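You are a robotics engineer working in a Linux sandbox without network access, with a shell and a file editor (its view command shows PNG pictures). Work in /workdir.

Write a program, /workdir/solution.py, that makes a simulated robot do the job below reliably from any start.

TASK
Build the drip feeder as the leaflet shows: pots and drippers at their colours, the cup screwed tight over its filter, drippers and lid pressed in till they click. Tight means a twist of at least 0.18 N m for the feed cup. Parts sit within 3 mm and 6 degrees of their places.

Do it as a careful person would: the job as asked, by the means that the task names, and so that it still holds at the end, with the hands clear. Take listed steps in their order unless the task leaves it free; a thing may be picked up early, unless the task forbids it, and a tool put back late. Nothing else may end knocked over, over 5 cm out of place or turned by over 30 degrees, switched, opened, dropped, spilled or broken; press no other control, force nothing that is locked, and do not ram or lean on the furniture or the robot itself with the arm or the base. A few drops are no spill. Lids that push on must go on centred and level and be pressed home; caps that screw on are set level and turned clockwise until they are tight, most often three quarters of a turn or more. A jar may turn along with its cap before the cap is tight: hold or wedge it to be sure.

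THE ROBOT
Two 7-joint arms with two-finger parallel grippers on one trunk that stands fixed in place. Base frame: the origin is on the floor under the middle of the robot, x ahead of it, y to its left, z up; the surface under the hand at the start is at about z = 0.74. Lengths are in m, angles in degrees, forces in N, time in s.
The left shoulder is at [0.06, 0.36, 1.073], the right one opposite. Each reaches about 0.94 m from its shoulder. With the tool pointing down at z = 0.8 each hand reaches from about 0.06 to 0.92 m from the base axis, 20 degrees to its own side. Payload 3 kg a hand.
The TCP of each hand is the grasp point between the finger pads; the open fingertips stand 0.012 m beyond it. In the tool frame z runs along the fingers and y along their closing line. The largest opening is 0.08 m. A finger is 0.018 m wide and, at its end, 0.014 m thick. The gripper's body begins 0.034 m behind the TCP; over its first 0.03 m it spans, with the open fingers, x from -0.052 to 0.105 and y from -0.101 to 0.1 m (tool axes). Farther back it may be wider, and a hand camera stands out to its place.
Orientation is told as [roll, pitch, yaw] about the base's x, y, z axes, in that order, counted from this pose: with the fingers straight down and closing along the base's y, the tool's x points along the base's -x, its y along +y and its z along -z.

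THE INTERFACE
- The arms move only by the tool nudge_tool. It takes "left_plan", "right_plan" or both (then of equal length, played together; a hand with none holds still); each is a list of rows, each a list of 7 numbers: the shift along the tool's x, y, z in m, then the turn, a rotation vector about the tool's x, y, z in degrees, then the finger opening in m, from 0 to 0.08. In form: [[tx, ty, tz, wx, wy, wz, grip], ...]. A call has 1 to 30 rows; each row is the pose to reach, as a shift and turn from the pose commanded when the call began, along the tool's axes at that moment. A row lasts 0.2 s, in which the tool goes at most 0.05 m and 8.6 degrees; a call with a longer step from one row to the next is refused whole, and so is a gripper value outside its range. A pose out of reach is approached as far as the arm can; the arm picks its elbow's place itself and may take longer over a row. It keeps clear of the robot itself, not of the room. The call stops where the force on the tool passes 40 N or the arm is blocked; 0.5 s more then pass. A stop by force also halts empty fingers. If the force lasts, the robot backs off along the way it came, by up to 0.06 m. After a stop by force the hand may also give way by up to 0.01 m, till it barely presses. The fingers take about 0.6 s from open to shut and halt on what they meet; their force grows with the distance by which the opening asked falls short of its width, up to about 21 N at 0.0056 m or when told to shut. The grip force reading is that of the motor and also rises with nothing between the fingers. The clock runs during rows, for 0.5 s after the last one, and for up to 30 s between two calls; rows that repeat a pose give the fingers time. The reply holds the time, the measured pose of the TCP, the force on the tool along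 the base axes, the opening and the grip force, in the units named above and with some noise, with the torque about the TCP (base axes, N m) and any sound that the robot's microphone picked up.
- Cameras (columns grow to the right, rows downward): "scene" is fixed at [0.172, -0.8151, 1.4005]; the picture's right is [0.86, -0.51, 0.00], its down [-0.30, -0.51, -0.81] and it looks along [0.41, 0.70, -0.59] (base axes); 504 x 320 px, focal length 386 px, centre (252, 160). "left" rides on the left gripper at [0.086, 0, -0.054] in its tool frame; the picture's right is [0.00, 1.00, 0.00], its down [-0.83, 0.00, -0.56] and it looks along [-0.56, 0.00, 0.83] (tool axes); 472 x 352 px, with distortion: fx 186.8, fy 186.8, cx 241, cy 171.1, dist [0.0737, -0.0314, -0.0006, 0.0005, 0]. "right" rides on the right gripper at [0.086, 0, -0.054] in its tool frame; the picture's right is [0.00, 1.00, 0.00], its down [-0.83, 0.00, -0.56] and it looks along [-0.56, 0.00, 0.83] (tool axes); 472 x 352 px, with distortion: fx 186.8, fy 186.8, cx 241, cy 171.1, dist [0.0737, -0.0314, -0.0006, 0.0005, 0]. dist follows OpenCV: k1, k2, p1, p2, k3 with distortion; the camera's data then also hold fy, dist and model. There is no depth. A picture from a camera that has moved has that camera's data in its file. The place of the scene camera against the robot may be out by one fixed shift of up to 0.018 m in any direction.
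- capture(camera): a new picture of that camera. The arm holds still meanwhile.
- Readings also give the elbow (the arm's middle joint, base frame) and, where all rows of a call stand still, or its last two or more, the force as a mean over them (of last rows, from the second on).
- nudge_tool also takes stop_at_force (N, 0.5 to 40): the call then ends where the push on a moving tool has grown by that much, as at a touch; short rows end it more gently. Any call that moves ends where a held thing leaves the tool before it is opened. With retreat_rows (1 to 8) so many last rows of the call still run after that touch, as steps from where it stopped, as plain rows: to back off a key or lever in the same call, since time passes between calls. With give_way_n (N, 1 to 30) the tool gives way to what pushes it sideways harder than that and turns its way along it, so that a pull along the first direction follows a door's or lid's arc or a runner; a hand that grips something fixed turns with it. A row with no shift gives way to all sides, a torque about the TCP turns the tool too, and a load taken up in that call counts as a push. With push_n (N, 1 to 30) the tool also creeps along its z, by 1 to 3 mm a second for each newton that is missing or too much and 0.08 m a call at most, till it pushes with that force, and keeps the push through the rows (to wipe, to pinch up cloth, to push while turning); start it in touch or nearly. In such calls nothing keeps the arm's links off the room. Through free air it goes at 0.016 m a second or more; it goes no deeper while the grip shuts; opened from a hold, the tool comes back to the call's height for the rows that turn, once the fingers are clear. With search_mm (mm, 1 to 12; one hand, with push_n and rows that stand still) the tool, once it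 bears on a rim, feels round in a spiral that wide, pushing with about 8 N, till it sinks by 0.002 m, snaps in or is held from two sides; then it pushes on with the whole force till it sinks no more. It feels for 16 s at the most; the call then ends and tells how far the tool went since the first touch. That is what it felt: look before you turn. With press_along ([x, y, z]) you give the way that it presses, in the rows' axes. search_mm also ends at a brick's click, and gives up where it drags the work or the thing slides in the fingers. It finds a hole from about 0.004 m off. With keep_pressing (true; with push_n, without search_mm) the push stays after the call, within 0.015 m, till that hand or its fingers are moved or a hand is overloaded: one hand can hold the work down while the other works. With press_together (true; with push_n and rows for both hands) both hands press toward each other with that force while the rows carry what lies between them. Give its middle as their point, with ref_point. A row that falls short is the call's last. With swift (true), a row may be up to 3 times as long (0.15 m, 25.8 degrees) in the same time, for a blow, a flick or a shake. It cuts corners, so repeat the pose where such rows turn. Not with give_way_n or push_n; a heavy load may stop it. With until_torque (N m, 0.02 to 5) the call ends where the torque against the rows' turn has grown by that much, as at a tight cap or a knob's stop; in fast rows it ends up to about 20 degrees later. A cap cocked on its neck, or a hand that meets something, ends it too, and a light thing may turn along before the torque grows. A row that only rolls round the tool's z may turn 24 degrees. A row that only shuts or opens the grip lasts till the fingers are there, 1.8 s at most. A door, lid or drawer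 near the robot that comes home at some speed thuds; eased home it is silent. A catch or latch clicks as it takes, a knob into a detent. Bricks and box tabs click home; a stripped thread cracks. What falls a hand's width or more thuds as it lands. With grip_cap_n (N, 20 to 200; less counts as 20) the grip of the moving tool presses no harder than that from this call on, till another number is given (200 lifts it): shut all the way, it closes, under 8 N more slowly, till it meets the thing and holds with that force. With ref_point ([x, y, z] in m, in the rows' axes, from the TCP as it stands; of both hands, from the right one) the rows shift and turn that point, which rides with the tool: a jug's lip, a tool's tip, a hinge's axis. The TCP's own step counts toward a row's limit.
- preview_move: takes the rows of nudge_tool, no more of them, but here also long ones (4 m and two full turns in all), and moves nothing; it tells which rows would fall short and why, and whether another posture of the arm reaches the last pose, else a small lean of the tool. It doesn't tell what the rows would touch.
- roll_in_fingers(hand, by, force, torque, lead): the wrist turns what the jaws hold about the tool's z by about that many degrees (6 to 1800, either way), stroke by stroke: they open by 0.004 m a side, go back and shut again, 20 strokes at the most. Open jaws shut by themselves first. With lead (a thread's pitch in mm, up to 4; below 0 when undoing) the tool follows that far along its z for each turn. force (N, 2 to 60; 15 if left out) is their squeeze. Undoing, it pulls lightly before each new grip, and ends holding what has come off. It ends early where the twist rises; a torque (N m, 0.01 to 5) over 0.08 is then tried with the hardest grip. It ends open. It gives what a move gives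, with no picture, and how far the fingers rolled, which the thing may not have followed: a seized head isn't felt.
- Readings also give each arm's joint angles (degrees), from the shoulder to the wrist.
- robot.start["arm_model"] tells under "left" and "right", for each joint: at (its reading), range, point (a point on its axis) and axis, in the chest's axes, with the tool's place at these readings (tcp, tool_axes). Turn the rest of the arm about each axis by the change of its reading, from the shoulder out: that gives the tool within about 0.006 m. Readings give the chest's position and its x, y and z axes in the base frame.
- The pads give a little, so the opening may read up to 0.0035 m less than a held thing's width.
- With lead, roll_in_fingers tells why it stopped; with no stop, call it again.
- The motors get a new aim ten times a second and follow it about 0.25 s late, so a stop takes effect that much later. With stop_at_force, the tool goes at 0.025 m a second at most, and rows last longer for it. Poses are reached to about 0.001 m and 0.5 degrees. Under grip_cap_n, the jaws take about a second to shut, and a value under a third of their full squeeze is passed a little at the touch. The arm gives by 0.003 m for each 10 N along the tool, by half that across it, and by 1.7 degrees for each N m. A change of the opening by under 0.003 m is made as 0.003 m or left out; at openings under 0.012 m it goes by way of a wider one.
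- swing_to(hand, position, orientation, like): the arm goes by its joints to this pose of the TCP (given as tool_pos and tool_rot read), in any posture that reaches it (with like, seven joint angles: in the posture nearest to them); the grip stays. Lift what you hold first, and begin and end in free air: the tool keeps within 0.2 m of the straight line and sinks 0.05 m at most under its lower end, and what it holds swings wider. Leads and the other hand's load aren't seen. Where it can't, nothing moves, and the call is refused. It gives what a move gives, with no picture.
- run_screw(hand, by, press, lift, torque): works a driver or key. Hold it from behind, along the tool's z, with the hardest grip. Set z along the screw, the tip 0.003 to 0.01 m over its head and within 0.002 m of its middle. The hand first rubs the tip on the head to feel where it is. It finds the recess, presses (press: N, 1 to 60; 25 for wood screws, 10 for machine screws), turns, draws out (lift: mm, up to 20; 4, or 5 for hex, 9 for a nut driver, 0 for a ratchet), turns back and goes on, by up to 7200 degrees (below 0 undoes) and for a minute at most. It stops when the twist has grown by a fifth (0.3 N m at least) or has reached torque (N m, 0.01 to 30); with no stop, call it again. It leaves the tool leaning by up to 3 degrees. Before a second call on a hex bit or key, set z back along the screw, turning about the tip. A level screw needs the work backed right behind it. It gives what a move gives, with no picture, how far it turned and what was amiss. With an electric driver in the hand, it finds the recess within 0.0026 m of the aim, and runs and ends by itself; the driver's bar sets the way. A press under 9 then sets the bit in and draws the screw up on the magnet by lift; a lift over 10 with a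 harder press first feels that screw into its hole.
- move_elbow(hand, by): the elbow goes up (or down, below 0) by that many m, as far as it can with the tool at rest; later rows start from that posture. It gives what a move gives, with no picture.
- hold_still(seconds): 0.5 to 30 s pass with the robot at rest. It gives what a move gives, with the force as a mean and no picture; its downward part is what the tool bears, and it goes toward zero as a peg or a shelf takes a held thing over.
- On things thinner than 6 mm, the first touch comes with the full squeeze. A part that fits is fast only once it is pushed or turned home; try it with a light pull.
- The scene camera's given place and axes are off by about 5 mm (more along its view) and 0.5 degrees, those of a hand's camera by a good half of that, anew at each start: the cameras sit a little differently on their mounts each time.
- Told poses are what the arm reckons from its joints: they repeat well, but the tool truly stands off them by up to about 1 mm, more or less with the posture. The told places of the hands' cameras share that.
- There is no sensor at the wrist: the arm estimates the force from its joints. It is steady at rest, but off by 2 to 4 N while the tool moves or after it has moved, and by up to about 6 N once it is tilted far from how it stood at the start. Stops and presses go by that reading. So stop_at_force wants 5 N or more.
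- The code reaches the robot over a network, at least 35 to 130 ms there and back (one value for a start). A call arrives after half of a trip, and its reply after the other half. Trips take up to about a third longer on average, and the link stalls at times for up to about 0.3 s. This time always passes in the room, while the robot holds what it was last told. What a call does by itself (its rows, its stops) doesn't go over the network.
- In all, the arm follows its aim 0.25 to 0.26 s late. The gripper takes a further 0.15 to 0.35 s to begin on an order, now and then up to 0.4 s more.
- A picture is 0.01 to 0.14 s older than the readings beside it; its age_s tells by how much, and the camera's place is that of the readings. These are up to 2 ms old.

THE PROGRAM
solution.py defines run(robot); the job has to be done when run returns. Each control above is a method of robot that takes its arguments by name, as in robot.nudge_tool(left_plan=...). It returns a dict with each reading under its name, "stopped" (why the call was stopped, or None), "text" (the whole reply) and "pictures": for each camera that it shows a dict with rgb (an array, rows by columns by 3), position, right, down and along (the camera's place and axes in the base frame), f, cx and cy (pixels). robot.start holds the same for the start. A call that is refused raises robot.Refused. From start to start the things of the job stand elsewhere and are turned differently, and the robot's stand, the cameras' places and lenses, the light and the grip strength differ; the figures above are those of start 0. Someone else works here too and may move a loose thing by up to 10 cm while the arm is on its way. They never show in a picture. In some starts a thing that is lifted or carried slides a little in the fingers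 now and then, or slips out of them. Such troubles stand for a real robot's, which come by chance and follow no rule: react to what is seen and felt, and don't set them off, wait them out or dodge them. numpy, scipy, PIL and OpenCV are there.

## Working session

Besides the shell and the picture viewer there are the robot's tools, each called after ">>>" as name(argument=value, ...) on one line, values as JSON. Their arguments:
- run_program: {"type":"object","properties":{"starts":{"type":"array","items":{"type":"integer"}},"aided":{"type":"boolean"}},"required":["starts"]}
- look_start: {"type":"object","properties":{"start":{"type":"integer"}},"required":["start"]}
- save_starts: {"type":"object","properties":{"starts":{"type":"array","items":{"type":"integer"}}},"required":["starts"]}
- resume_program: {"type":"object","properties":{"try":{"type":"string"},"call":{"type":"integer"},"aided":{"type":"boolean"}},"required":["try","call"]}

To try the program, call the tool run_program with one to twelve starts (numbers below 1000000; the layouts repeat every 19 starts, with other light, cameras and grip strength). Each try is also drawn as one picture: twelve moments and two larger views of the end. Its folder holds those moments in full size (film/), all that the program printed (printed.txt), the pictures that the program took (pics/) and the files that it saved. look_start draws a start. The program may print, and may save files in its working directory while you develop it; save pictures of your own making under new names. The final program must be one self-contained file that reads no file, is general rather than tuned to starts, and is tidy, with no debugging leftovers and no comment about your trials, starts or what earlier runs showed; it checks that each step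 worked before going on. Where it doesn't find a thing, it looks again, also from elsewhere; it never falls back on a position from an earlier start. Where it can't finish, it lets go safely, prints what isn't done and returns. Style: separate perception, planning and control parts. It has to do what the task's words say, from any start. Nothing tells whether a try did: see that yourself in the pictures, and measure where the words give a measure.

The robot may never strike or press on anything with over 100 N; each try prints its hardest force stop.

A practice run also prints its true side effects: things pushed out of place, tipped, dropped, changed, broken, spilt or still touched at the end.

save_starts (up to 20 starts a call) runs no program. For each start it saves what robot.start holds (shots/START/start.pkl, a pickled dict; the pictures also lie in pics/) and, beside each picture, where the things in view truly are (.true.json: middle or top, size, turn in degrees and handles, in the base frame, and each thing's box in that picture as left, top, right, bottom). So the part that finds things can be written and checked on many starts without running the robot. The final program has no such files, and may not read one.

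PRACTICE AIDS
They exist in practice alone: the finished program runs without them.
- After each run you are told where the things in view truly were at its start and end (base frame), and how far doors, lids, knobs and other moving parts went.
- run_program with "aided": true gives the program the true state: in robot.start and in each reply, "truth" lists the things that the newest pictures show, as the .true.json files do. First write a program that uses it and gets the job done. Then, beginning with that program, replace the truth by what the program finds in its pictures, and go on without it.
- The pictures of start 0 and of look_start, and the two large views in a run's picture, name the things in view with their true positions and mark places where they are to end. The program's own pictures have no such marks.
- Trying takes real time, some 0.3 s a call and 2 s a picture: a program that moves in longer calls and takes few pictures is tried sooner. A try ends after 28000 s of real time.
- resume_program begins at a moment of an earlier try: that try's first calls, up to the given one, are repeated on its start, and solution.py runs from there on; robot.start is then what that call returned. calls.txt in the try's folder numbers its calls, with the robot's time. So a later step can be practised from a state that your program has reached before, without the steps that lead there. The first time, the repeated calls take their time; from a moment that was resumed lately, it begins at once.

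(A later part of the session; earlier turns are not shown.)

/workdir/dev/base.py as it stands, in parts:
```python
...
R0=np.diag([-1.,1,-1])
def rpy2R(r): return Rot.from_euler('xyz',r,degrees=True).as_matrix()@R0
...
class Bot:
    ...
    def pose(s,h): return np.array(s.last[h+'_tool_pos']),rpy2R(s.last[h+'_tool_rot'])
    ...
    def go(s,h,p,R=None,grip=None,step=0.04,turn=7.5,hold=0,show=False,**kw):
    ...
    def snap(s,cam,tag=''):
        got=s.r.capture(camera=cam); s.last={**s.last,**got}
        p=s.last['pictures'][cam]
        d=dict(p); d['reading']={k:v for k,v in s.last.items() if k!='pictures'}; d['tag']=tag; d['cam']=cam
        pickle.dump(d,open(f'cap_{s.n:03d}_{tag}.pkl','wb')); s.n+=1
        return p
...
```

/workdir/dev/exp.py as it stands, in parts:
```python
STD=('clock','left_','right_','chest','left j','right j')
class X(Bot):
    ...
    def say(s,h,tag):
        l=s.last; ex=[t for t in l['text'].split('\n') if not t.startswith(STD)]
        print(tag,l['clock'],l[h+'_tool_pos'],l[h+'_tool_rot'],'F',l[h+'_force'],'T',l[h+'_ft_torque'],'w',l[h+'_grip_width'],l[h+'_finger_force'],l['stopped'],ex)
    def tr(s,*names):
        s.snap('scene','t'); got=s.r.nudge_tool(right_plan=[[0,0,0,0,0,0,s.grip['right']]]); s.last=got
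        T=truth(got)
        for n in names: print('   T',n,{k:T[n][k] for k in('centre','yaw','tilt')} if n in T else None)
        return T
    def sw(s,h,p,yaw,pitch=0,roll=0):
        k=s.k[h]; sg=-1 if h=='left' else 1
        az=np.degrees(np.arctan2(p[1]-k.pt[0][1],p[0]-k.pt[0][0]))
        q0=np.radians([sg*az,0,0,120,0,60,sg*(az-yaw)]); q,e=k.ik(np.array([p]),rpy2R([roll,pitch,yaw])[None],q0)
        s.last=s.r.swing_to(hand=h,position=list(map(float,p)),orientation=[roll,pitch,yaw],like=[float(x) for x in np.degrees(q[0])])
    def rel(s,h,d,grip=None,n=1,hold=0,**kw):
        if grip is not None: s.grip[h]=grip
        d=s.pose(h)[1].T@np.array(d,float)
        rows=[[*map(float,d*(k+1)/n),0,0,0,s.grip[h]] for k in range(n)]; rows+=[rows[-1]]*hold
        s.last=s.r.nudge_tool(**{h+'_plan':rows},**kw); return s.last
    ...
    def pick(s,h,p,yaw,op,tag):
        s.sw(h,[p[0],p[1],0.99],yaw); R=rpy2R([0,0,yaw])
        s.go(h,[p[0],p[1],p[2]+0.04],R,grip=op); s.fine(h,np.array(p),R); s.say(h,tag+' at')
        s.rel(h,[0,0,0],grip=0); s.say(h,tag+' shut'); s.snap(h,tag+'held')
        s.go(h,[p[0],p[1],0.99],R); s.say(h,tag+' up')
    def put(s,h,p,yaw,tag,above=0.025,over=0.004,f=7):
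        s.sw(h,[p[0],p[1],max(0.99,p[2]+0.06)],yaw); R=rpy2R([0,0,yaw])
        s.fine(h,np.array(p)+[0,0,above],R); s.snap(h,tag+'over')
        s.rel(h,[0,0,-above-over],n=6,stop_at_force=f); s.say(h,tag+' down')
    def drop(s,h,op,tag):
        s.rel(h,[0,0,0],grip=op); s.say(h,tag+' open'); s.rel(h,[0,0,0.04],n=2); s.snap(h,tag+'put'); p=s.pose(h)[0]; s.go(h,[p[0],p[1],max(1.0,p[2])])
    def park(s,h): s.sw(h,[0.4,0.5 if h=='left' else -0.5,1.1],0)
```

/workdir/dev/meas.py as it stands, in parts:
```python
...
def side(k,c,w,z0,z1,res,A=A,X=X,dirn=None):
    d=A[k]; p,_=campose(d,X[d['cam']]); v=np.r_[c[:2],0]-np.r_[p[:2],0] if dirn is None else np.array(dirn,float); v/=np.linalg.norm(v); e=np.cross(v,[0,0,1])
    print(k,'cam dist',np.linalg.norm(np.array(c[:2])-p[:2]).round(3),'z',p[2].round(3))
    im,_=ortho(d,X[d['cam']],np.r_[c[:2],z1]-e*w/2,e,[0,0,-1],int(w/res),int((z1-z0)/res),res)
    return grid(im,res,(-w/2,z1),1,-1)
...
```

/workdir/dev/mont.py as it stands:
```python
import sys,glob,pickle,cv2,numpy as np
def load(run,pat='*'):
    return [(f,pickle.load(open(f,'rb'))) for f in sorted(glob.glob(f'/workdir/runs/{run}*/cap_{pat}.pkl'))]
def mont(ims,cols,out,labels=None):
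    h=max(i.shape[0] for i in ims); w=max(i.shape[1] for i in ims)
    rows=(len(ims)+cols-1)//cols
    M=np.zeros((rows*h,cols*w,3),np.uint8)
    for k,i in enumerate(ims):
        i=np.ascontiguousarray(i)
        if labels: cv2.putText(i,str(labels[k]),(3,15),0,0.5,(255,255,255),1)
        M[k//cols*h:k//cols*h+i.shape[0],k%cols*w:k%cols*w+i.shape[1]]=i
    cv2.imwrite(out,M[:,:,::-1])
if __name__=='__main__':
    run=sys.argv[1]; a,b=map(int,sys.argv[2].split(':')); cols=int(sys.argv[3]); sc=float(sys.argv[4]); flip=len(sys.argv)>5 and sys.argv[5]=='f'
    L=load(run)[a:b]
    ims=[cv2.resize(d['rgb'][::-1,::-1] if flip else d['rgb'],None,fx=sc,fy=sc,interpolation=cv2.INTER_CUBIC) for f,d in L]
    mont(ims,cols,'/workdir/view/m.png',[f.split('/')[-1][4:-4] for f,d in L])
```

```bash
cd /workdir; tail -2 runs/008*/calls.txt; python3 -c "
import pickle
d=pickle.load(open('shots/8/start.pkl','rb'))
print('MODEL=',{k:d[k] for k in('arm_model','chest axes','chest position')})" > dev/model8.py
sed -i "s/l\['stopped'\],ex)/[t[:110] for t in ex])/" dev/exp.py
cat > dev/e6.py <<'E'
def run(robot):
    b=X(robot,MODEL); bx,by=0.66,-0.1; h='left'
    print(list(robot.start.keys()))
    # settle test
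    b.sw(h,[0.6,0.15,1.0],0); print(b.pose(h)[0],b.last[h+'_tool_rot'])
    for d in (-0.05,0.05,-0.05,0.05):
        b.rel(h,[0,0,d],n=2); o=[b.last[h+'_tool_pos']]
        for k in range(3): b.rel(h,[0,0,0]); o.append(b.last[h+'_tool_pos'])
        b.last=robot.hold_still(seconds=1); o.append(b.last[h+'_tool_pos']); print(o)
    b.pick(h,np.array([0.64,0.12,0.7895]),-90,0.04,'drip')
    b.put(h,[bx-0.062+0.0015,by+0.085,0.875+0.0085],0,'drip',above=0.04,over=0.0,f=6)
    b.rel(h,[0,0,-0.012],n=6,stop_at_force=12); b.say(h,'push12')
    b.rel(h,[0,0,-0.006],n=3,stop_at_force=20); b.say(h,'push20')
    b.drop(h,0.04,'drip'); b.tr('red dripper','blue feed rail')
    b.go(h,[bx-0.062,by+0.085,0.92],grip=0); b.say(h,'closed')
    b.rel(h,[0,0,-0.025],n=6,stop_at_force=25); b.say(h,'press')
    b.rel(h,[0,0,0.04],n=2); b.tr('red dripper','blue feed rail')
    b.go(h,[bx-0.062,by+0.085,1.0],grip=0.05)
    b.pick(h,np.array([0.64,0.2,0.7765]),0,0.055,'filter')
    b.put(h,[bx-0.002,by+0.001,0.887+0.0095],0,'filter',above=0.03); b.drop(h,0.05,'filter'); b.park(h); b.tr('feed filter','blue feed rail')
    h='right'
    b.pick(h,np.array([0.672,-0.417,0.827]),0,0.08,'cup')
    b.put(h,[bx-0.002,by,0.875+0.078],0,'cup',above=0.035,over=0.01); b.tr('feed cup','feed filter','blue feed rail')
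E
cat dev/base.py dev/kin.py dev/exp.py dev/model8.py dev/e6.py > solution.py
```

```text
78 93.0 s capture
79 93.8 s nudge_tool
```

>>> resume_program(try="008_start8", call=79, aided=true)

```text
start 8: the program ran to its end; ended at 183 s after 80 calls; force stops 0; side effects: none; picture: runs/009_start8/film.png
truly, at the start (base frame, m): red seedling pot middle [0.598, -0.32, 0.787], turned 38.0 degrees; green seedling pot middle [0.525, 0.119, 0.787], turned 18.0 degrees; yellow seedling pot middle [0.488, 0.235, 0.778], turned -22.0 degrees; blue feed rail middle [0.753, -0.1, 0.766], turned -90.0 degrees; feed filter middle [0.64, 0.2, 0.764], turned -90.0 degrees; red dripper middle [0.64, 0.12, 0.773], turned -90.0 degrees; green dripper middle [0.573, -0.381, 0.757], turned 44.0 degrees; yellow dripper middle [0.682, -0.304, 0.757], turned 51.0 degrees; feed cup middle [0.672, -0.417, 0.794], turned 79.0 degrees; orange cup lid middle [0.708, 0.153, 0.763], turned 109.0 degrees; feeder stand middle [0.606, -0.1, 0.807], turned -90.0 degrees; muslin middle [0.596, -0.694, 0.757], its own corners [[0.703, -0.63, 0.741], [0.662, -0.735, 0.741], [0.623, -0.835, 0.761], [0.449, -0.622, 0.741]], 38% lying open; feeder board middle [0.66, -0.1, 0.756], turned -90.0 degrees
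truly, at the end (base frame, m): red seedling pot middle [0.599, -0.321, 0.787], turned 30.0 degrees; green seedling pot middle [0.582, -0.1, 0.795], turned 48.0 degrees; yellow seedling pot middle [0.583, -0.185, 0.795], turned -112.0 degrees; blue feed rail middle [0.631, -0.1, 0.87], turned -90.0 degrees; feed filter middle [0.657, -0.1, 0.882], turned -90.0 degrees; red dripper middle [0.598, -0.015, 0.87], turned 2.0 degrees; green dripper middle [0.573, -0.381, 0.757], turned 44.0 degrees; yellow dripper middle [0.682, -0.304, 0.757], turned 51.0 degrees; feed cup middle [0.741, -0.361, 0.794], turned 81.0 degrees; orange cup lid middle [0.708, 0.153, 0.763], turned 109.0 degrees; feeder stand middle [0.607, -0.1, 0.807], turned -90.0 degrees; feeder board middle [0.66, -0.1, 0.756], turned -90.0 degrees; feeder leaflet middle [0.922, 0.16, 0.873], turned -90.0 degrees
, 0.8953] [0.3, -0.1, 0.2] F [-1.3, -2.4, 0.7] T [0.19, -0.01, 0.0] w 0.0212 25.2 []
drip open 135.3 [0.5995, -0.0154, 0.895] [0.3, -0.1, 0.2] F [-0.3, -1.2, 0.2] T [0.24, -0.05, 0.01] w 0.0403 0.0 []
   T red dripper {'centre': [0.597, -0.015, 0.871], 'yaw': 2.0, 'tilt': 1}
   T blue feed rail {'centre': [0.631, -0.1, 0.87], 'yaw': -90.0, 'tilt': 1}
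closed 139.3 [0.5985, -0.015, 0.9201] [0.3, -0.1, 0.2] F [-0.5, -0.9, 0.3] T [0.17, -0.14, 0.05] w 0.0 18.8 []
press 141.2 [0.599, -0.0151, 0.9063] [0.2, -0.3, 0.2] F [-7.4, 2.8, 20.4] T [0.3, 0.13, 0.17] w 0.0 17.5 ['heard: snap']
   T red dripper {'centre': [0.598, -0.015, 0.87], 'yaw': 2.0, 'tilt': 1}
   T blue feed rail {'centre': [0.631, -0.1, 0.87], 'yaw': -90.0, 'tilt': 1}
   fine [-0.2 -0.3  0.1] [ 0.2  0.6 -0.3] [0.1, 0.1, 0.0]
filter at 148.8 [0.6402, 0.2006, 0.7762] [0.1, 0.1, 0.0] F [-0.9, -0.3, -0.2] T [0.04, -0.04, 0.17] w 0.0546 0.0 []
filter shut 150.6 [0.6402, 0.2001, 0.7761] [-0.2, -0.1, -0.1] F [-1.2, -0.1, -0.4] T [-0.05, 0.03, 0.15] w 0.0334 24.8 []
filter up 152.5 [0.639, 0.2002, 0.99] [0.2, 0.0, -0.1] F [-0.6, -1.9, -0.8] T [0.29, -0.05, 0.03] w 0.0334 25.3 []
   fine [ 0.3 -0.2  0.6] [-0.4 -0.4 -0.3] [0.2, 0.0, -0.1]
filter down 158.7 [0.6578, -0.0993, 0.8994] [0.1, 0.0, -0.1] F [-0.2, -2.8, 2.7] T [0.23, -0.04, -0.06] w 0.0334 25.2 ['stopped in row 6 (left hand): the force on the tool changed by as much as was asked; the commanded pose now li']
filter open 159.7 [0.6578, -0.0989, 0.8989] [0.1, 0.0, -0.1] F [-0.3, -1.7, 1.2] T [0.28, -0.1, -0.05] w 0.0504 0.0 []
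   T feed filter {'centre': [0.657, -0.1, 0.882], 'yaw': -90.0, 'tilt': 1}
   T blue feed rail {'centre': [0.631, -0.1, 0.87], 'yaw': -90.0, 'tilt': 1}
   fine [-0.5  0.1  1.2] [-0.2  0.2 -0.7] [-0.1, -0.1, 0.0]
cup at 172.6 [0.6718, -0.4168, 0.8263] [-0.1, -0.1, 0.0] F [1.2, 0.0, 0.7] T [-0.12, 0.28, 0.04] w 0.08 0.0 []
cup shut 174.3 [0.6718, -0.4168, 0.8258] [-0.1, -0.1, 0.0] F [0.6, -0.3, 0.1] T [0.0, 0.2, 0.14] w 0.0 20.3 []
cup up 176.0 [0.6721, -0.4174, 0.9894] [-0.1, -0.1, 0.0] F [0.8, 1.0, 0.5] T [-0.2, 0.07, -0.04] w 0.0 19.5 []
   fine [ 0.3 -0.9 -0.5] [-0.2 -0.1  0.7] [-0.1, -0.2, 0.0]
cup down 181.8 [0.6579, -0.1, 0.9431] [-0.1, -0.2, 0.0] F [0.3, -0.3, 1.3] T [-0.06, 0.05, -0.06] w 0.0 19.8 []
   T feed cup {'centre': [0.741, -0.361, 0.794], 'yaw': 81.0, 'tilt': 0}
   T feed filter {'centre': [0.657, -0.1, 0.882], 'yaw': -90.0, 'tilt': 1}
   T blue feed rail {'centre': [0.631, -0.1, 0.87], 'yaw': -90.0, 'tilt': 1}
```

```bash
cd /workdir; cut -c1-280 runs/009*/printed.txt; tail -1 runs/009*/calls.txt
```

```text
['stopped', 'text', 'clock', 'left_tool_pos', 'left_tool_rot', 'left_force', 'left_mean force', 'left_ft_torque', 'left_grip_width', 'left_finger_force', 'left_joint angles', 'left_elbow', 'right_tool_pos', 'right_tool_rot', 'right_force', 'right_mean force', 'right_ft_torque', '
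[0.5997 0.1499 0.9999] [0.0, 0.0, -0.1]
[[0.6, 0.1498, 0.9505], [0.6, 0.15, 0.95], [0.6001, 0.15, 0.9501], [0.6001, 0.15, 0.95], [0.6001, 0.15, 0.95]]
[[0.5998, 0.1499, 1.0002], [0.5998, 0.1501, 1.0003], [0.5997, 0.1501, 1.0003], [0.5997, 0.1501, 1.0003], [0.5997, 0.1501, 1.0003]]
[[0.6, 0.1498, 0.9502], [0.5999, 0.1498, 0.9501], [0.6, 0.1498, 0.9501], [0.6, 0.1498, 0.9501], [0.6, 0.1498, 0.9501]]
[[0.5997, 0.1497, 0.9997], [0.5998, 0.1497, 1.0002], [0.5998, 0.1497, 1.0001], [0.5998, 0.1497, 1.0001], [0.5998, 0.1497, 1.0001]]
   fine [-0.5 -0.4 -0.4] [ 0.   0.2 -0.5] [0.1, -0.1, -89.8]
drip at 121.6 [0.64, 0.1202, 0.789] [0.1, -0.1, -89.8] F [-0.3, -1.8, 0.0] T [0.28, 0.07, 0.11] w 0.0401 0.1 []
drip shut 122.8 [0.6399, 0.1203, 0.7889] [0.0, -0.1, -90.3] F [-0.1, -1.9, -0.1] T [0.27, 0.16, 0.11] w 0.0212 25.1 []
drip up 124.6 [0.6402, 0.1194, 0.99] [0.0, 0.2, -89.8] F [-0.9, -1.6, -0.5] T [0.26, -0.12, -0.02] w 0.0212 25.3 []
   fine [ 0.4  0.5 -0.4] [ 0.3  0.5 -0.4] [-0.1, 0.1, 0.2]
drip down 131.2 [0.5983, -0.0148, 0.9124] [0.3, -0.2, 0.2] F [-0.5, -1.4, -1.1] T [0.22, -0.15, 0.0] w 0.0212 24.8 ['stopped in row 3 (left hand): the force on the tool changed by as much as was asked; the commanded pose now li']
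push12 132.9 [0.599, -0.015, 0.9013] [0.3, 0.0, 0.2] F [-2.6, -2.5, 1.1] T [0.03, -0.02, 0.12] w 0.0212 25.0 []
push20 134.1 [0.5986, -0.0149, 0.8953] [0.3, -0.1, 0.2] F [-1.3, -2.4, 0.7] T [0.19, -0.01, 0.0] w 0.0212 25.2 []
drip open 135.3 [0.5995, -0.0154, 0.895] [0.3, -0.1, 0.2] F [-0.3, -1.2, 0.2] T [0.24, -0.05, 0.01] w 0.0403 0.0 []
   T red dripper {'centre': [0.597, -0.015, 0.871], 'yaw': 2.0, 'tilt': 1}
   T blue feed rail {'centre': [0.631, -0.1, 0.87], 'yaw': -90.0, 'tilt': 1}
closed 139.3 [0.5985, -0.015, 0.9201] [0.3, -0.1, 0.2] F [-0.5, -0.9, 0.3] T [0.17, -0.14, 0.05] w 0.0 18.8 []
press 141.2 [0.599, -0.0151, 0.9063] [0.2, -0.3, 0.2] F [-7.4, 2.8, 20.4] T [0.3, 0.13, 0.17] w 0.0 17.5 ['heard: snap']
   T red dripper {'centre': [0.598, -0.015, 0.87], 'yaw': 2.0, 'tilt': 1}
   T blue feed rail {'centre': [0.631, -0.1, 0.87], 'yaw': -90.0, 'tilt': 1}
   fine [-0.2 -0.3  0.1] [ 0.2  0.6 -0.3] [0.1, 0.1, 0.0]
filter at 148.8 [0.6402, 0.2006, 0.7762] [0.1, 0.1, 0.0] F [-0.9, -0.3, -0.2] T [0.04, -0.04, 0.17] w 0.0546 0.0 []
filter shut 150.6 [0.6402, 0.2001, 0.7761] [-0.2, -0.1, -0.1] F [-1.2, -0.1, -0.4] T [-0.05, 0.03, 0.15] w 0.0334 24.8 []
filter up 152.5 [0.639, 0.2002, 0.99] [0.2, 0.0, -0.1] F [-0.6, -1.9, -0.8] T [0.29, -0.05, 0.03] w 0.0334 25.3 []
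   fine [ 0.3 -0.2  0.6] [-0.4 -0.4 -0.3] [0.2, 0.0, -0.1]
filter down 158.7 [0.6578, -0.0993, 0.8994] [0.1, 0.0, -0.1] F [-0.2, -2.8, 2.7] T [0.23, -0.04, -0.06] w 0.0334 25.2 ['stopped in row 6 (left hand): the force on the tool changed by as much as was asked; the commanded pose now li']
filter open 159.7 [0.6578, -0.0989, 0.8989] [0.1, 0.0, -0.1] F [-0.3, -1.7, 1.2] T [0.28, -0.1, -0.05] w 0.0504 0.0 []
   T feed filter {'centre': [0.657, -0.1, 0.882], 'yaw': -90.0, 'tilt': 1}
   T blue feed rail {'centre': [0.631, -0.1, 0.87], 'yaw': -90.0, 'tilt': 1}
   fine [-0.5  0.1  1.2] [-0.2  0.2 -0.7] [-0.1, -0.1, 0.0]
cup at 172.6 [0.6718, -0.4168, 0.8263] [-0.1, -0.1, 0.0] F [1.2, 0.0, 0.7] T [-0.12, 0.28, 0.04] w 0.08 0.0 []
cup shut 174.3 [0.6718, -0.4168, 0.8258] [-0.1, -0.1, 0.0] F [0.6, -0.3, 0.1] T [0.0, 0.2, 0.14] w 0.0 20.3 []
cup up 176.0 [0.6721, -0.4174, 0.9894] [-0.1, -0.1, 0.0] F [0.8, 1.0, 0.5] T [-0.2, 0.07, -0.04] w 0.0 19.5 []
   fine [ 0.3 -0.9 -0.5] [-0.2 -0.1  0.7] [-0.1, -0.2, 0.0]
cup down 181.8 [0.6579, -0.1, 0.9431] [-0.1, -0.2, 0.0] F [0.3, -0.3, 1.3] T [-0.06, 0.05, -0.06] w 0.0 19.8 []
   T feed cup {'centre': [0.741, -0.361, 0.794], 'yaw': 81.0, 'tilt': 0}
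   T feed filter {'centre': [0.657, -0.1, 0.882], 'yaw': -90.0, 'tilt': 1}
   T blue feed rail {'centre': [0.631, -0.1, 0.87], 'yaw': -90.0, 'tilt': 1}
159 182.7 s nudge_tool
```

```bash
cd /workdir
cat > dev/e7.py <<'E'
def run(robot):
    b=X(robot,MODEL); bx,by=0.66,-0.1; h='right'
    b.go(h,[0.6,-0.3,1.03],grip=0.08)
    b.pick(h,np.array([0.741,-0.361,0.827]),0,0.08,'cup')
    b.put(h,[bx-0.0025,by,0.875+0.078],0,'cup',above=0.035,over=0.01); b.tr('feed cup','feed filter','blue feed rail')
    b.sw('left',[0.62,0.25,1.0],-90,-45); b.go('left',[0.655,0.12,0.93],rpy2R([0,-50,-90])); b.snap('left','side')
    for k in range(3):
        b.last=robot.roll_in_fingers(hand=h,by=360,force=20,torque=0.25,lead=3); b.say(h,'roll'); print([t for t in b.last['text'].split('\n') if not t.startswith(STD)], [k for k in b.last if not k.startswith(STD)])
        b.tr('feed cup','feed filter','blue feed rail'); b.snap('left','side')
E
cat dev/base.py dev/kin.py dev/exp.py dev/model8.py dev/e7.py > solution.py
```

```text
(no output)
```

>>> resume_program(try="009_start8", call=159, aided=true)

```text
start 8: the program ran to its end; ended at 283 s after 30 calls; force stops 0; side effects: drip cup is still touched; picture: runs/010_start8/film.png
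truly, at the start (base frame, m): red seedling pot middle [0.598, -0.32, 0.787], turned 38.0 degrees; green seedling pot middle [0.525, 0.119, 0.787], turned 18.0 degrees; yellow seedling pot middle [0.488, 0.235, 0.778], turned -22.0 degrees; blue feed rail middle [0.753, -0.1, 0.766], turned -90.0 degrees; feed filter middle [0.64, 0.2, 0.764], turned -90.0 degrees; red dripper middle [0.64, 0.12, 0.773], turned -90.0 degrees; green dripper middle [0.573, -0.381, 0.757], turned 44.0 degrees; yellow dripper middle [0.682, -0.304, 0.757], turned 51.0 degrees; feed cup middle [0.672, -0.417, 0.794], turned 79.0 degrees; orange cup lid middle [0.708, 0.153, 0.763], turned 109.0 degrees; feeder stand middle [0.606, -0.1, 0.807], turned -90.0 degrees; muslin middle [0.596, -0.694, 0.757], its own corners [[0.703, -0.63, 0.741], [0.662, -0.735, 0.741], [0.623, -0.835, 0.761], [0.449, -0.622, 0.741]], 38% lying open; feeder board middle [0.66, -0.1, 0.756], turned -90.0 degrees
truly, at the end (base frame, m): red seedling pot middle [0.599, -0.321, 0.787], turned 30.0 degrees; green seedling pot middle [0.582, -0.1, 0.795], turned 48.0 degrees; yellow seedling pot middle [0.583, -0.185, 0.795], turned -112.0 degrees; blue feed rail middle [0.631, -0.1, 0.87], turned -90.0 degrees; red dripper middle [0.598, -0.015, 0.871], turned 2.0 degrees; green dripper middle [0.573, -0.381, 0.757], turned 45.0 degrees; yellow dripper middle [0.682, -0.304, 0.757], turned 51.0 degrees; feed cup middle [0.658, -0.1, 0.92], turned 84.0 degrees; feeder stand middle [0.607, -0.1, 0.807], turned -90.0 degrees; feeder board middle [0.66, -0.1, 0.756], turned -90.0 degrees; feeder leaflet middle [0.922, 0.16, 0.873], turned -90.0 degrees
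 0.0] F [0.6, -0.2, 1.1] T [-0.01, 0.12, 0.08] w 0.08 0.2 []
cup shut 191.2 [0.7411, -0.3606, 0.8275] [0.1, -0.1, 0.0] F [0.6, -0.2, 1.1] T [-0.02, 0.1, 0.1] w 0.0569 25.2 []
cup up 192.9 [0.7404, -0.361, 0.9896] [-0.2, 0.1, 0.0] F [1.0, -0.4, -0.7] T [-0.01, 0.24, 0.07] w 0.0569 25.4 []
   fine [-0.2  0.4  1.1] [ 0.6 -1.  -0.7] [0.4, 0.2, 0.0]
cup down 198.0 [0.6581, -0.1005, 0.9594] [0.5, 0.0, 0.0] F [1.6, 1.4, 1.1] T [-0.22, 0.08, 0.1] w 0.0569 24.4 ['stopped in row 5 (right hand): the force on the tool changed by as much as was asked; the commanded pose now l']
   T feed cup {'centre': [0.658, -0.101, 0.926], 'yaw': 81.0, 'tilt': 0}
   T feed filter {'centre': [0.658, -0.101, 0.882], 'yaw': -89.0, 'tilt': 0}
   T blue feed rail {'centre': [0.631, -0.101, 0.87], 'yaw': -90.0, 'tilt': 0}
roll 231.0 [0.6576, -0.1003, 0.9573] [0.3, 0.1, -0.4] F [0.8, -0.2, 0.4] T [-0.09, 0.08, 0.11] w 0.072 0.0 ['fingers rolled: 360.0', 'strokes: 3']
['fingers rolled: 360.0', 'strokes: 3'] ['stopped', 'text', 'fingers rolled', 'strokes', 'truth', 'pictures']
   T feed cup {'centre': [0.657, -0.1, 0.923], 'yaw': 80.0, 'tilt': 1}
   T feed filter {'centre': [0.657, -0.101, 0.882], 'yaw': -90.0, 'tilt': 1}
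   T blue feed rail {'centre': [0.631, -0.1, 0.87], 'yaw': -90.0, 'tilt': 1}
roll 268.1 [0.6561, -0.1008, 0.9561] [0.2, -0.5, 63.8] F [-0.6, 1.0, 1.6] T [-0.21, -0.11, 0.04] w 0.0716 0.1 ['fingers rolled: 313.0', 'strokes: 4', 'stopped: the twist at the wrist rose to the torque asked for']
['fingers rolled: 313.0', 'strokes: 4', 'stopped: the twist at the wrist rose to the torque asked for'] ['stopped', 'text', 'fingers rolled', 'strokes', 'truth', 'pictures']
   T feed cup {'centre': [0.658, -0.1, 0.92], 'yaw': 83.0, 'tilt': 0}
   T feed filter {'centre': [0.657, -0.1, 0.882], 'yaw': -90.0, 'tilt': 0}
   T blue feed rail {'centre': [0.631, -0.1, 0.87], 'yaw': -90.0, 'tilt': 0}
roll 281.4 [0.6562, -0.1007, 0.9564] [-0.2, -0.4, 61.6] F [-0.6, -0.7, 0.4] T [-0.02, 0.05, 0.03] w 0.0727 0.0 ['fingers rolled: 1.0', 'strokes: 2', 'stopped: the twist at the wrist rose to the torque asked for']
['fingers rolled: 1.0', 'strokes: 2', 'stopped: the twist at the wrist rose to the torque asked for'] ['stopped', 'text', 'fingers rolled', 'strokes', 'truth', 'pictures']
   T feed cup {'centre': [0.658, -0.1, 0.92], 'yaw': 84.0, 'tilt': 0}
   T feed filter {'centre': [0.657, -0.1, 0.882], 'yaw': -90.0, 'tilt': 0}
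   T blue feed rail {'centre': [0.631, -0.1, 0.87], 'yaw': -90.0, 'tilt': 0}
```

```bash
cd /workdir; cut -c1-600 runs/010*/printed.txt | head -12; tail -22 runs/010*/calls.txt; python3 dev/mont.py 010 0:12 4 0.9 f
```

```text
   fine [-0.5 -0.3  0.3] [0.  0.4 0.5] [0.1, -0.1, 0.0]
cup at 189.5 [0.741, -0.3606, 0.8275] [0.1, -0.1, 0.0] F [0.6, -0.2, 1.1] T [-0.01, 0.12, 0.08] w 0.08 0.2 []
cup shut 191.2 [0.7411, -0.3606, 0.8275] [0.1, -0.1, 0.0] F [0.6, -0.2, 1.1] T [-0.02, 0.1, 0.1] w 0.0569 25.2 []
cup up 192.9 [0.7404, -0.361, 0.9896] [-0.2, 0.1, 0.0] F [1.0, -0.4, -0.7] T [-0.01, 0.24, 0.07] w 0.0569 25.4 []
   fine [-0.2  0.4  1.1] [ 0.6 -1.  -0.7] [0.4, 0.2, 0.0]
cup down 198.0 [0.6581, -0.1005, 0.9594] [0.5, 0.0, 0.0] F [1.6, 1.4, 1.1] T [-0.22, 0.08, 0.1] w 0.0569 24.4 ['stopped in row 5 (right hand): the force on the tool changed by as much as was asked; the commanded pose now l']
   T feed cup {'centre': [0.658, -0.101, 0.926], 'yaw': 81.0, 'tilt': 0}
   T feed filter {'centre': [0.658, -0.101, 0.882], 'yaw': -89.0, 'tilt': 0}
   T blue feed rail {'centre': [0.631, -0.101, 0.87], 'yaw': -90.0, 'tilt': 0}
roll 231.0 [0.6576, -0.1003, 0.9573] [0.3, 0.1, -0.4] F [0.8, -0.2, 0.4] T [-0.09, 0.08, 0.11] w 0.072 0.0 ['fingers rolled: 360.0', 'strokes: 3']
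['fingers rolled: 360.0', 'strokes: 3'] ['stopped', 'text', 'fingers rolled', 'strokes', 'truth', 'pictures']
   T feed cup {'centre': [0.657, -0.1, 0.923], 'yaw': 80.0, 'tilt': 1}
168 194.4 s swing_to
169 195.1 s nudge_tool
170 195.9 s nudge_tool
171 195.9 s capture
172 198.0 s nudge_tool
173 198.1 s capture
174 198.9 s nudge_tool
175 202.0 s swing_to
176 203.3 s nudge_tool
177 203.4 s capture
178 231.0 s roll_in_fingers
179 231.0 s capture
180 232.7 s nudge_tool
181 232.8 s capture
182 268.1 s roll_in_fingers
183 268.1 s capture
184 269.8 s nudge_tool
185 269.9 s capture
186 281.4 s roll_in_fingers
187 281.4 s capture
188 283.1 s nudge_tool
189 283.2 s capture
```

View /workdir/view/m.png

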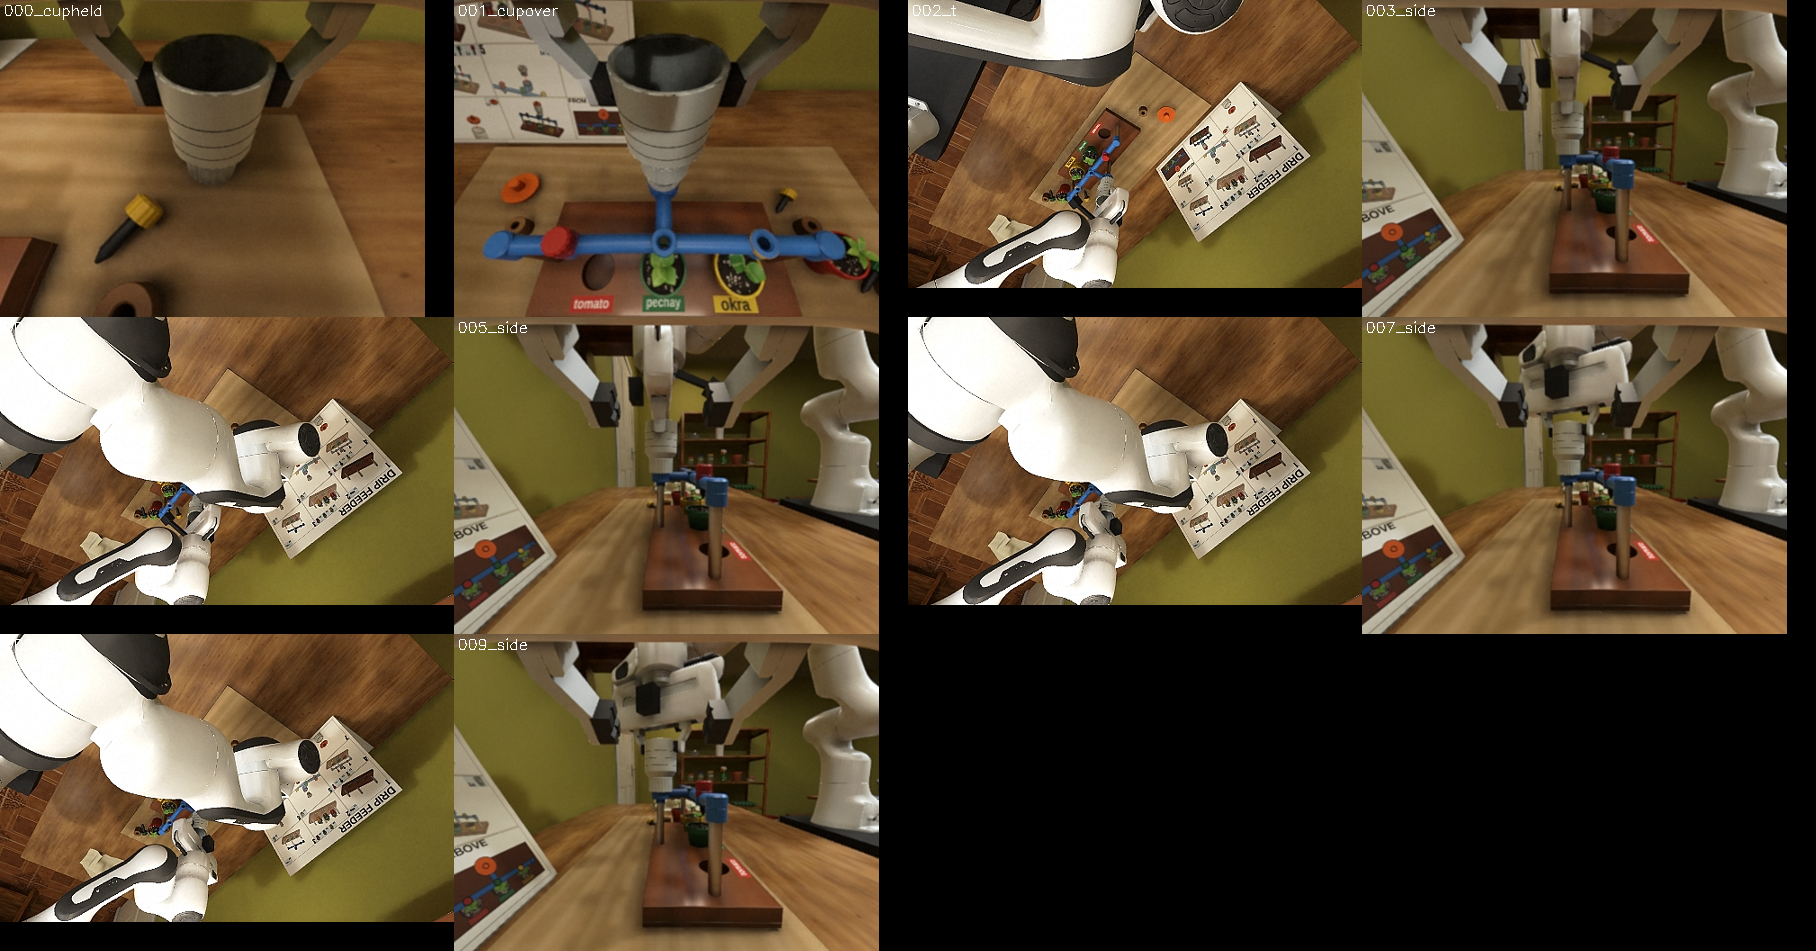

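```bash
cd /workdir
cat > dev/e8.py <<'E'
def run(robot):
    b=X(robot,MODEL); bx,by=0.66,-0.1; h='right'; b.grip[h]=0.08
    b.rel(h,[0,0,0.08],n=3); b.park(h); h='left'
    b.go(h,[0.6,0.25,1.03],R0,grip=0.04)
    b.pick(h,np.array([0.708,0.153,0.7735]),0,0.04,'lid')
    b.sw(h,[0.66,0.1,1.06],0)
    b.put(h,[bx-0.002+0.0015,by,0.965+0.0165],0,'lid',above=0.025,over=0.003); b.tr('orange cup lid','feed cup')
    for f in (12,18,25):
        b.rel(h,[0,0,-0.010],n=5,stop_at_force=f); b.say(h,'push%d'%f); b.tr('orange cup lid','feed cup')
    b.drop(h,0.04,'lid'); b.tr('orange cup lid','feed cup','red dripper')
    b.go(h,[bx-0.002,by,1.02],grip=0); b.rel(h,[0,0,-0.035],n=7,stop_at_force=28); b.say(h,'press lid'); b.rel(h,[0,0,0.05],n=2); b.tr('orange cup lid','feed cup','red dripper')
    b.go(h,[bx-0.062,by+0.085,1.04],rpy2R([0,0,-70]));b.go(h,[bx-0.062,by+0.085,0.92],rpy2R([0,0,-70]));
    b.rel(h,[0,0,-0.025],n=6,stop_at_force=28); b.say(h,'press drip'); b.rel(h,[0,0,0.04],n=2); b.tr('red dripper')
    b.go(h,[0.5,0.0,1.0],R0); b.go(h,[0.52,0.03,0.768]); b.rel(h,[0.025,0,0],n=6,stop_at_force=15); b.say(h,'push stand'); b.rel(h,[-0.03,0,0.03],n=2); b.park(h); b.tr('feeder stand','feeder board')
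E
cat dev/base.py dev/kin.py dev/exp.py dev/model8.py dev/e8.py > solution.py
```

```text
(no output)
```

>>> resume_program(try="010_start8", call=189, aided=true)

```text
start 8: the program ran to its end; ended at 343 s after 51 calls; force stops 0; side effects: none; picture: runs/011_start8/film.png
truly, at the start (base frame, m): red seedling pot middle [0.598, -0.32, 0.787], turned 38.0 degrees; green seedling pot middle [0.525, 0.119, 0.787], turned 18.0 degrees; yellow seedling pot middle [0.488, 0.235, 0.778], turned -22.0 degrees; blue feed rail middle [0.753, -0.1, 0.766], turned -90.0 degrees; feed filter middle [0.64, 0.2, 0.764], turned -90.0 degrees; red dripper middle [0.64, 0.12, 0.773], turned -90.0 degrees; green dripper middle [0.573, -0.381, 0.757], turned 44.0 degrees; yellow dripper middle [0.682, -0.304, 0.757], turned 51.0 degrees; feed cup middle [0.672, -0.417, 0.794], turned 79.0 degrees; orange cup lid middle [0.708, 0.153, 0.763], turned 109.0 degrees; feeder stand middle [0.606, -0.1, 0.807], turned -90.0 degrees; muslin middle [0.596, -0.694, 0.757], its own corners [[0.703, -0.63, 0.741], [0.662, -0.735, 0.741], [0.623, -0.835, 0.761], [0.449, -0.622, 0.741]], 38% lying open; feeder board middle [0.66, -0.1, 0.756], turned -90.0 degrees
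truly, at the end (base frame, m): red seedling pot middle [0.6, -0.321, 0.787], turned 30.0 degrees; green seedling pot middle [0.587, -0.1, 0.795], turned 46.0 degrees; yellow seedling pot middle [0.585, -0.185, 0.795], turned -113.0 degrees; blue feed rail middle [0.635, -0.101, 0.87], turned -91.0 degrees; red dripper middle [0.604, -0.016, 0.87], turned 0.0 degrees; green dripper middle [0.573, -0.381, 0.757], turned 45.0 degrees; yellow dripper middle [0.682, -0.304, 0.757], turned 51.0 degrees; feed cup middle [0.661, -0.102, 0.92], turned 82.0 degrees; orange cup lid middle [0.66, -0.102, 0.972], turned 107.0 degrees; muslin middle [0.596, -0.694, 0.757], its own corners [[0.703, -0.63, 0.741], [0.662, -0.735, 0.741], [0.623, -0.835, 0.761], [0.449, -0.622, 0.741]], 38% lying open
11] w 0.017 24.5 []
lid up 298.7 [0.7078, 0.152, 0.9903] [0.3, 0.0, 0.4] F [-0.6, -1.7, -1.1] T [0.21, -0.14, 0.05] w 0.017 24.6 []
   fine [0.4 0.3 1.2] [ 0.5  0.4 -0.1] [0.2, 0.1, 0.0]
lid down 305.2 [0.6598, -0.1007, 0.9856] [0.0, -0.1, 0.1] F [-0.6, -1.0, -2.7] T [0.2, 0.04, 0.12] w 0.017 24.9 ['heard: snap', 'stopped in row 6 (left hand): the force on the tool changed by as much as was asked; the commanded pose now li']
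   T orange cup lid {'centre': [0.66, -0.1, 0.976], 'yaw': 108.0, 'tilt': 1}
   T feed cup {'centre': [0.659, -0.1, 0.924], 'yaw': 84.0, 'tilt': 1}
push12 308.4 [0.6594, -0.1003, 0.9821] [0.1, -0.2, 0.1] F [-1.2, 0.3, 6.8] T [0.19, 0.12, 0.12] w 0.017 25.2 []
   T orange cup lid {'centre': [0.66, -0.1, 0.972], 'yaw': 108.0, 'tilt': 1}
   T feed cup {'centre': [0.659, -0.1, 0.92], 'yaw': 84.0, 'tilt': 1}
push18 310.8 [0.6606, -0.1007, 0.9815] [-0.2, -0.7, 0.2] F [-1.7, 0.2, 20.9] T [0.28, 0.09, 0.15] w 0.017 25.2 []
   T orange cup lid {'centre': [0.661, -0.101, 0.972], 'yaw': 108.0, 'tilt': 1}
   T feed cup {'centre': [0.66, -0.1, 0.92], 'yaw': 84.0, 'tilt': 1}
push25 313.2 [0.661, -0.1008, 0.9814] [-0.1, -0.9, 0.2] F [-2.6, 1.4, 35.5] T [0.52, 0.22, 0.11] w 0.017 24.9 []
   T orange cup lid {'centre': [0.661, -0.101, 0.972], 'yaw': 108.0, 'tilt': 1}
   T feed cup {'centre': [0.66, -0.1, 0.92], 'yaw': 84.0, 'tilt': 1}
lid open 316.8 [0.6617, -0.1008, 0.9818] [0.1, -0.7, 0.3] F [-0.3, -1.4, -0.8] T [0.28, -0.01, -0.05] w 0.0399 0.2 []
   T orange cup lid {'centre': [0.656, -0.1, 0.972], 'yaw': 108.0, 'tilt': 1}
   T feed cup {'centre': [0.657, -0.1, 0.92], 'yaw': 84.0, 'tilt': 1}
   T red dripper {'centre': [0.598, -0.015, 0.87], 'yaw': 2.0, 'tilt': 1}
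press lid 323.5 [0.6591, -0.1, 0.9983] [-0.1, -0.5, 0.3] F [-1.7, -0.5, 19.5] T [0.36, -0.16, 0.1] w 0.0 19.9 []
   T orange cup lid {'centre': [0.656, -0.1, 0.972], 'yaw': 108.0, 'tilt': 1}
   T feed cup {'centre': [0.657, -0.1, 0.92], 'yaw': 84.0, 'tilt': 1}
   T red dripper {'centre': [0.598, -0.015, 0.87], 'yaw': 2.0, 'tilt': 1}
press drip 331.2 [0.5984, -0.0155, 0.9062] [0.2, -0.4, -69.8] F [-6.0, 1.1, 20.5] T [0.39, -0.07, 0.12] w 0.0 19.1 []
   T red dripper {'centre': [0.598, -0.015, 0.87], 'yaw': 2.0, 'tilt': 1}
push stand 339.1 [0.5347, 0.0296, 0.7676] [0.2, -0.1, 0.0] F [-0.5, -1.0, 0.4] T [0.17, 0.08, 0.05] w 0.0 19.9 ['stopped in row 6 (left hand): the force on the tool changed by as much as was asked; the commanded pose now li']
   T feeder stand None
   T feeder board None
```

```bash
cd /workdir; cut -c1-230 runs/011*/printed.txt | head -16
```

```text
   fine [ 0.   0.2 -0.5] [-0.2  0.  -0.7] [0.0, -0.1, -0.1]
lid at 295.7 [0.7078, 0.153, 0.7728] [0.0, -0.1, -0.1] F [-0.3, -1.2, 0.1] T [0.27, -0.06, -0.12] w 0.0403 0.1 []
lid shut 296.8 [0.7078, 0.153, 0.7729] [-0.1, -0.1, -0.1] F [-0.3, -1.4, 0.3] T [0.27, -0.07, -0.11] w 0.017 24.5 []
lid up 298.7 [0.7078, 0.152, 0.9903] [0.3, 0.0, 0.4] F [-0.6, -1.7, -1.1] T [0.21, -0.14, 0.05] w 0.017 24.6 []
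   fine [0.4 0.3 1.2] [ 0.5  0.4 -0.1] [0.2, 0.1, 0.0]
lid down 305.2 [0.6598, -0.1007, 0.9856] [0.0, -0.1, 0.1] F [-0.6, -1.0, -2.7] T [0.2, 0.04, 0.12] w 0.017 24.9 ['heard: snap', 'stopped in row 6 (left hand): the force on the tool changed by as much as was asked; the commanded po
   T orange cup lid {'centre': [0.66, -0.1, 0.976], 'yaw': 108.0, 'tilt': 1}
   T feed cup {'centre': [0.659, -0.1, 0.924], 'yaw': 84.0, 'tilt': 1}
push12 308.4 [0.6594, -0.1003, 0.9821] [0.1, -0.2, 0.1] F [-1.2, 0.3, 6.8] T [0.19, 0.12, 0.12] w 0.017 25.2 []
   T orange cup lid {'centre': [0.66, -0.1, 0.972], 'yaw': 108.0, 'tilt': 1}
   T feed cup {'centre': [0.659, -0.1, 0.92], 'yaw': 84.0, 'tilt': 1}
push18 310.8 [0.6606, -0.1007, 0.9815] [-0.2, -0.7, 0.2] F [-1.7, 0.2, 20.9] T [0.28, 0.09, 0.15] w 0.017 25.2 []
   T orange cup lid {'centre': [0.661, -0.101, 0.972], 'yaw': 108.0, 'tilt': 1}
   T feed cup {'centre': [0.66, -0.1, 0.92], 'yaw': 84.0, 'tilt': 1}
push25 313.2 [0.661, -0.1008, 0.9814] [-0.1, -0.9, 0.2] F [-2.6, 1.4, 35.5] T [0.52, 0.22, 0.11] w 0.017 24.9 []
   T orange cup lid {'centre': [0.661, -0.101, 0.972], 'yaw': 108.0, 'tilt': 1}
```

```bash
cd /workdir
cd dev; cat > m3.py <<'E'
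from meas import *
B=[d for f,d in load('006')]
r=0.0004
ims=[side(0,(0.45,-0.12),0.3,0.97,1.23,r,A=B,dirn=[0,-1,0]),side(2,(0.45,-0.12),0.3,0.97,1.23,r,A=B,dirn=[0,-1,0])]
for k in (9,11):
    im=B[k]['rgb'][215:352,0:260]; im=cv2.resize((255*(im/255.)**0.6).astype(np.uint8),None,fx=750/260,fy=750/260,interpolation=cv2.INTER_CUBIC); ims.append(im)
a=np.hstack([i[:650,:750] if i.shape[1]>=750 else cv2.copyMakeBorder(i,0,0,0,750-i.shape[1],0) for i in ims[:2]]); b=np.hstack(ims[2:])
cv2.imwrite('/workdir/view/m.png',np.vstack([a,b])[:,:,::-1])
# shelf front edge and wall from scene cameras
def ray(s,uv,bx):
    d=pickle.load(open(f'/workdir/shots/{s}/start.pkl','rb'))['pictures']['scene']
    r=d['along']+d['right']*(uv[0]-d['cx'])/d['f']+d['down']*(uv[1]-d['cy'])/d['f']; return np.array([d['position'][0]-bx,d['position'][2]]),r[[0,2]]
def cut(a,b):
    t=np.linalg.solve(np.c_[a[1],-b[1]],b[0]-a[0]); return a[0]+t[0]*a[1]
print('tube',cut(ray(9,(437,88),0.66),ray(6,(465,47),0.76)),cut(ray(12,(182,61),0.71),ray(6,(465,47),0.76)),cut(ray(13,(166,70),0.76),ray(7,(50,18),0.76)))
E
python3 m3.py
```

```text
0 cam dist 0.298 z 1.032
2 cam dist 0.297 z 1.032
tube [-0.0163  1.4454] [0.0334 1.4111] [-0.0613  1.4928]
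```

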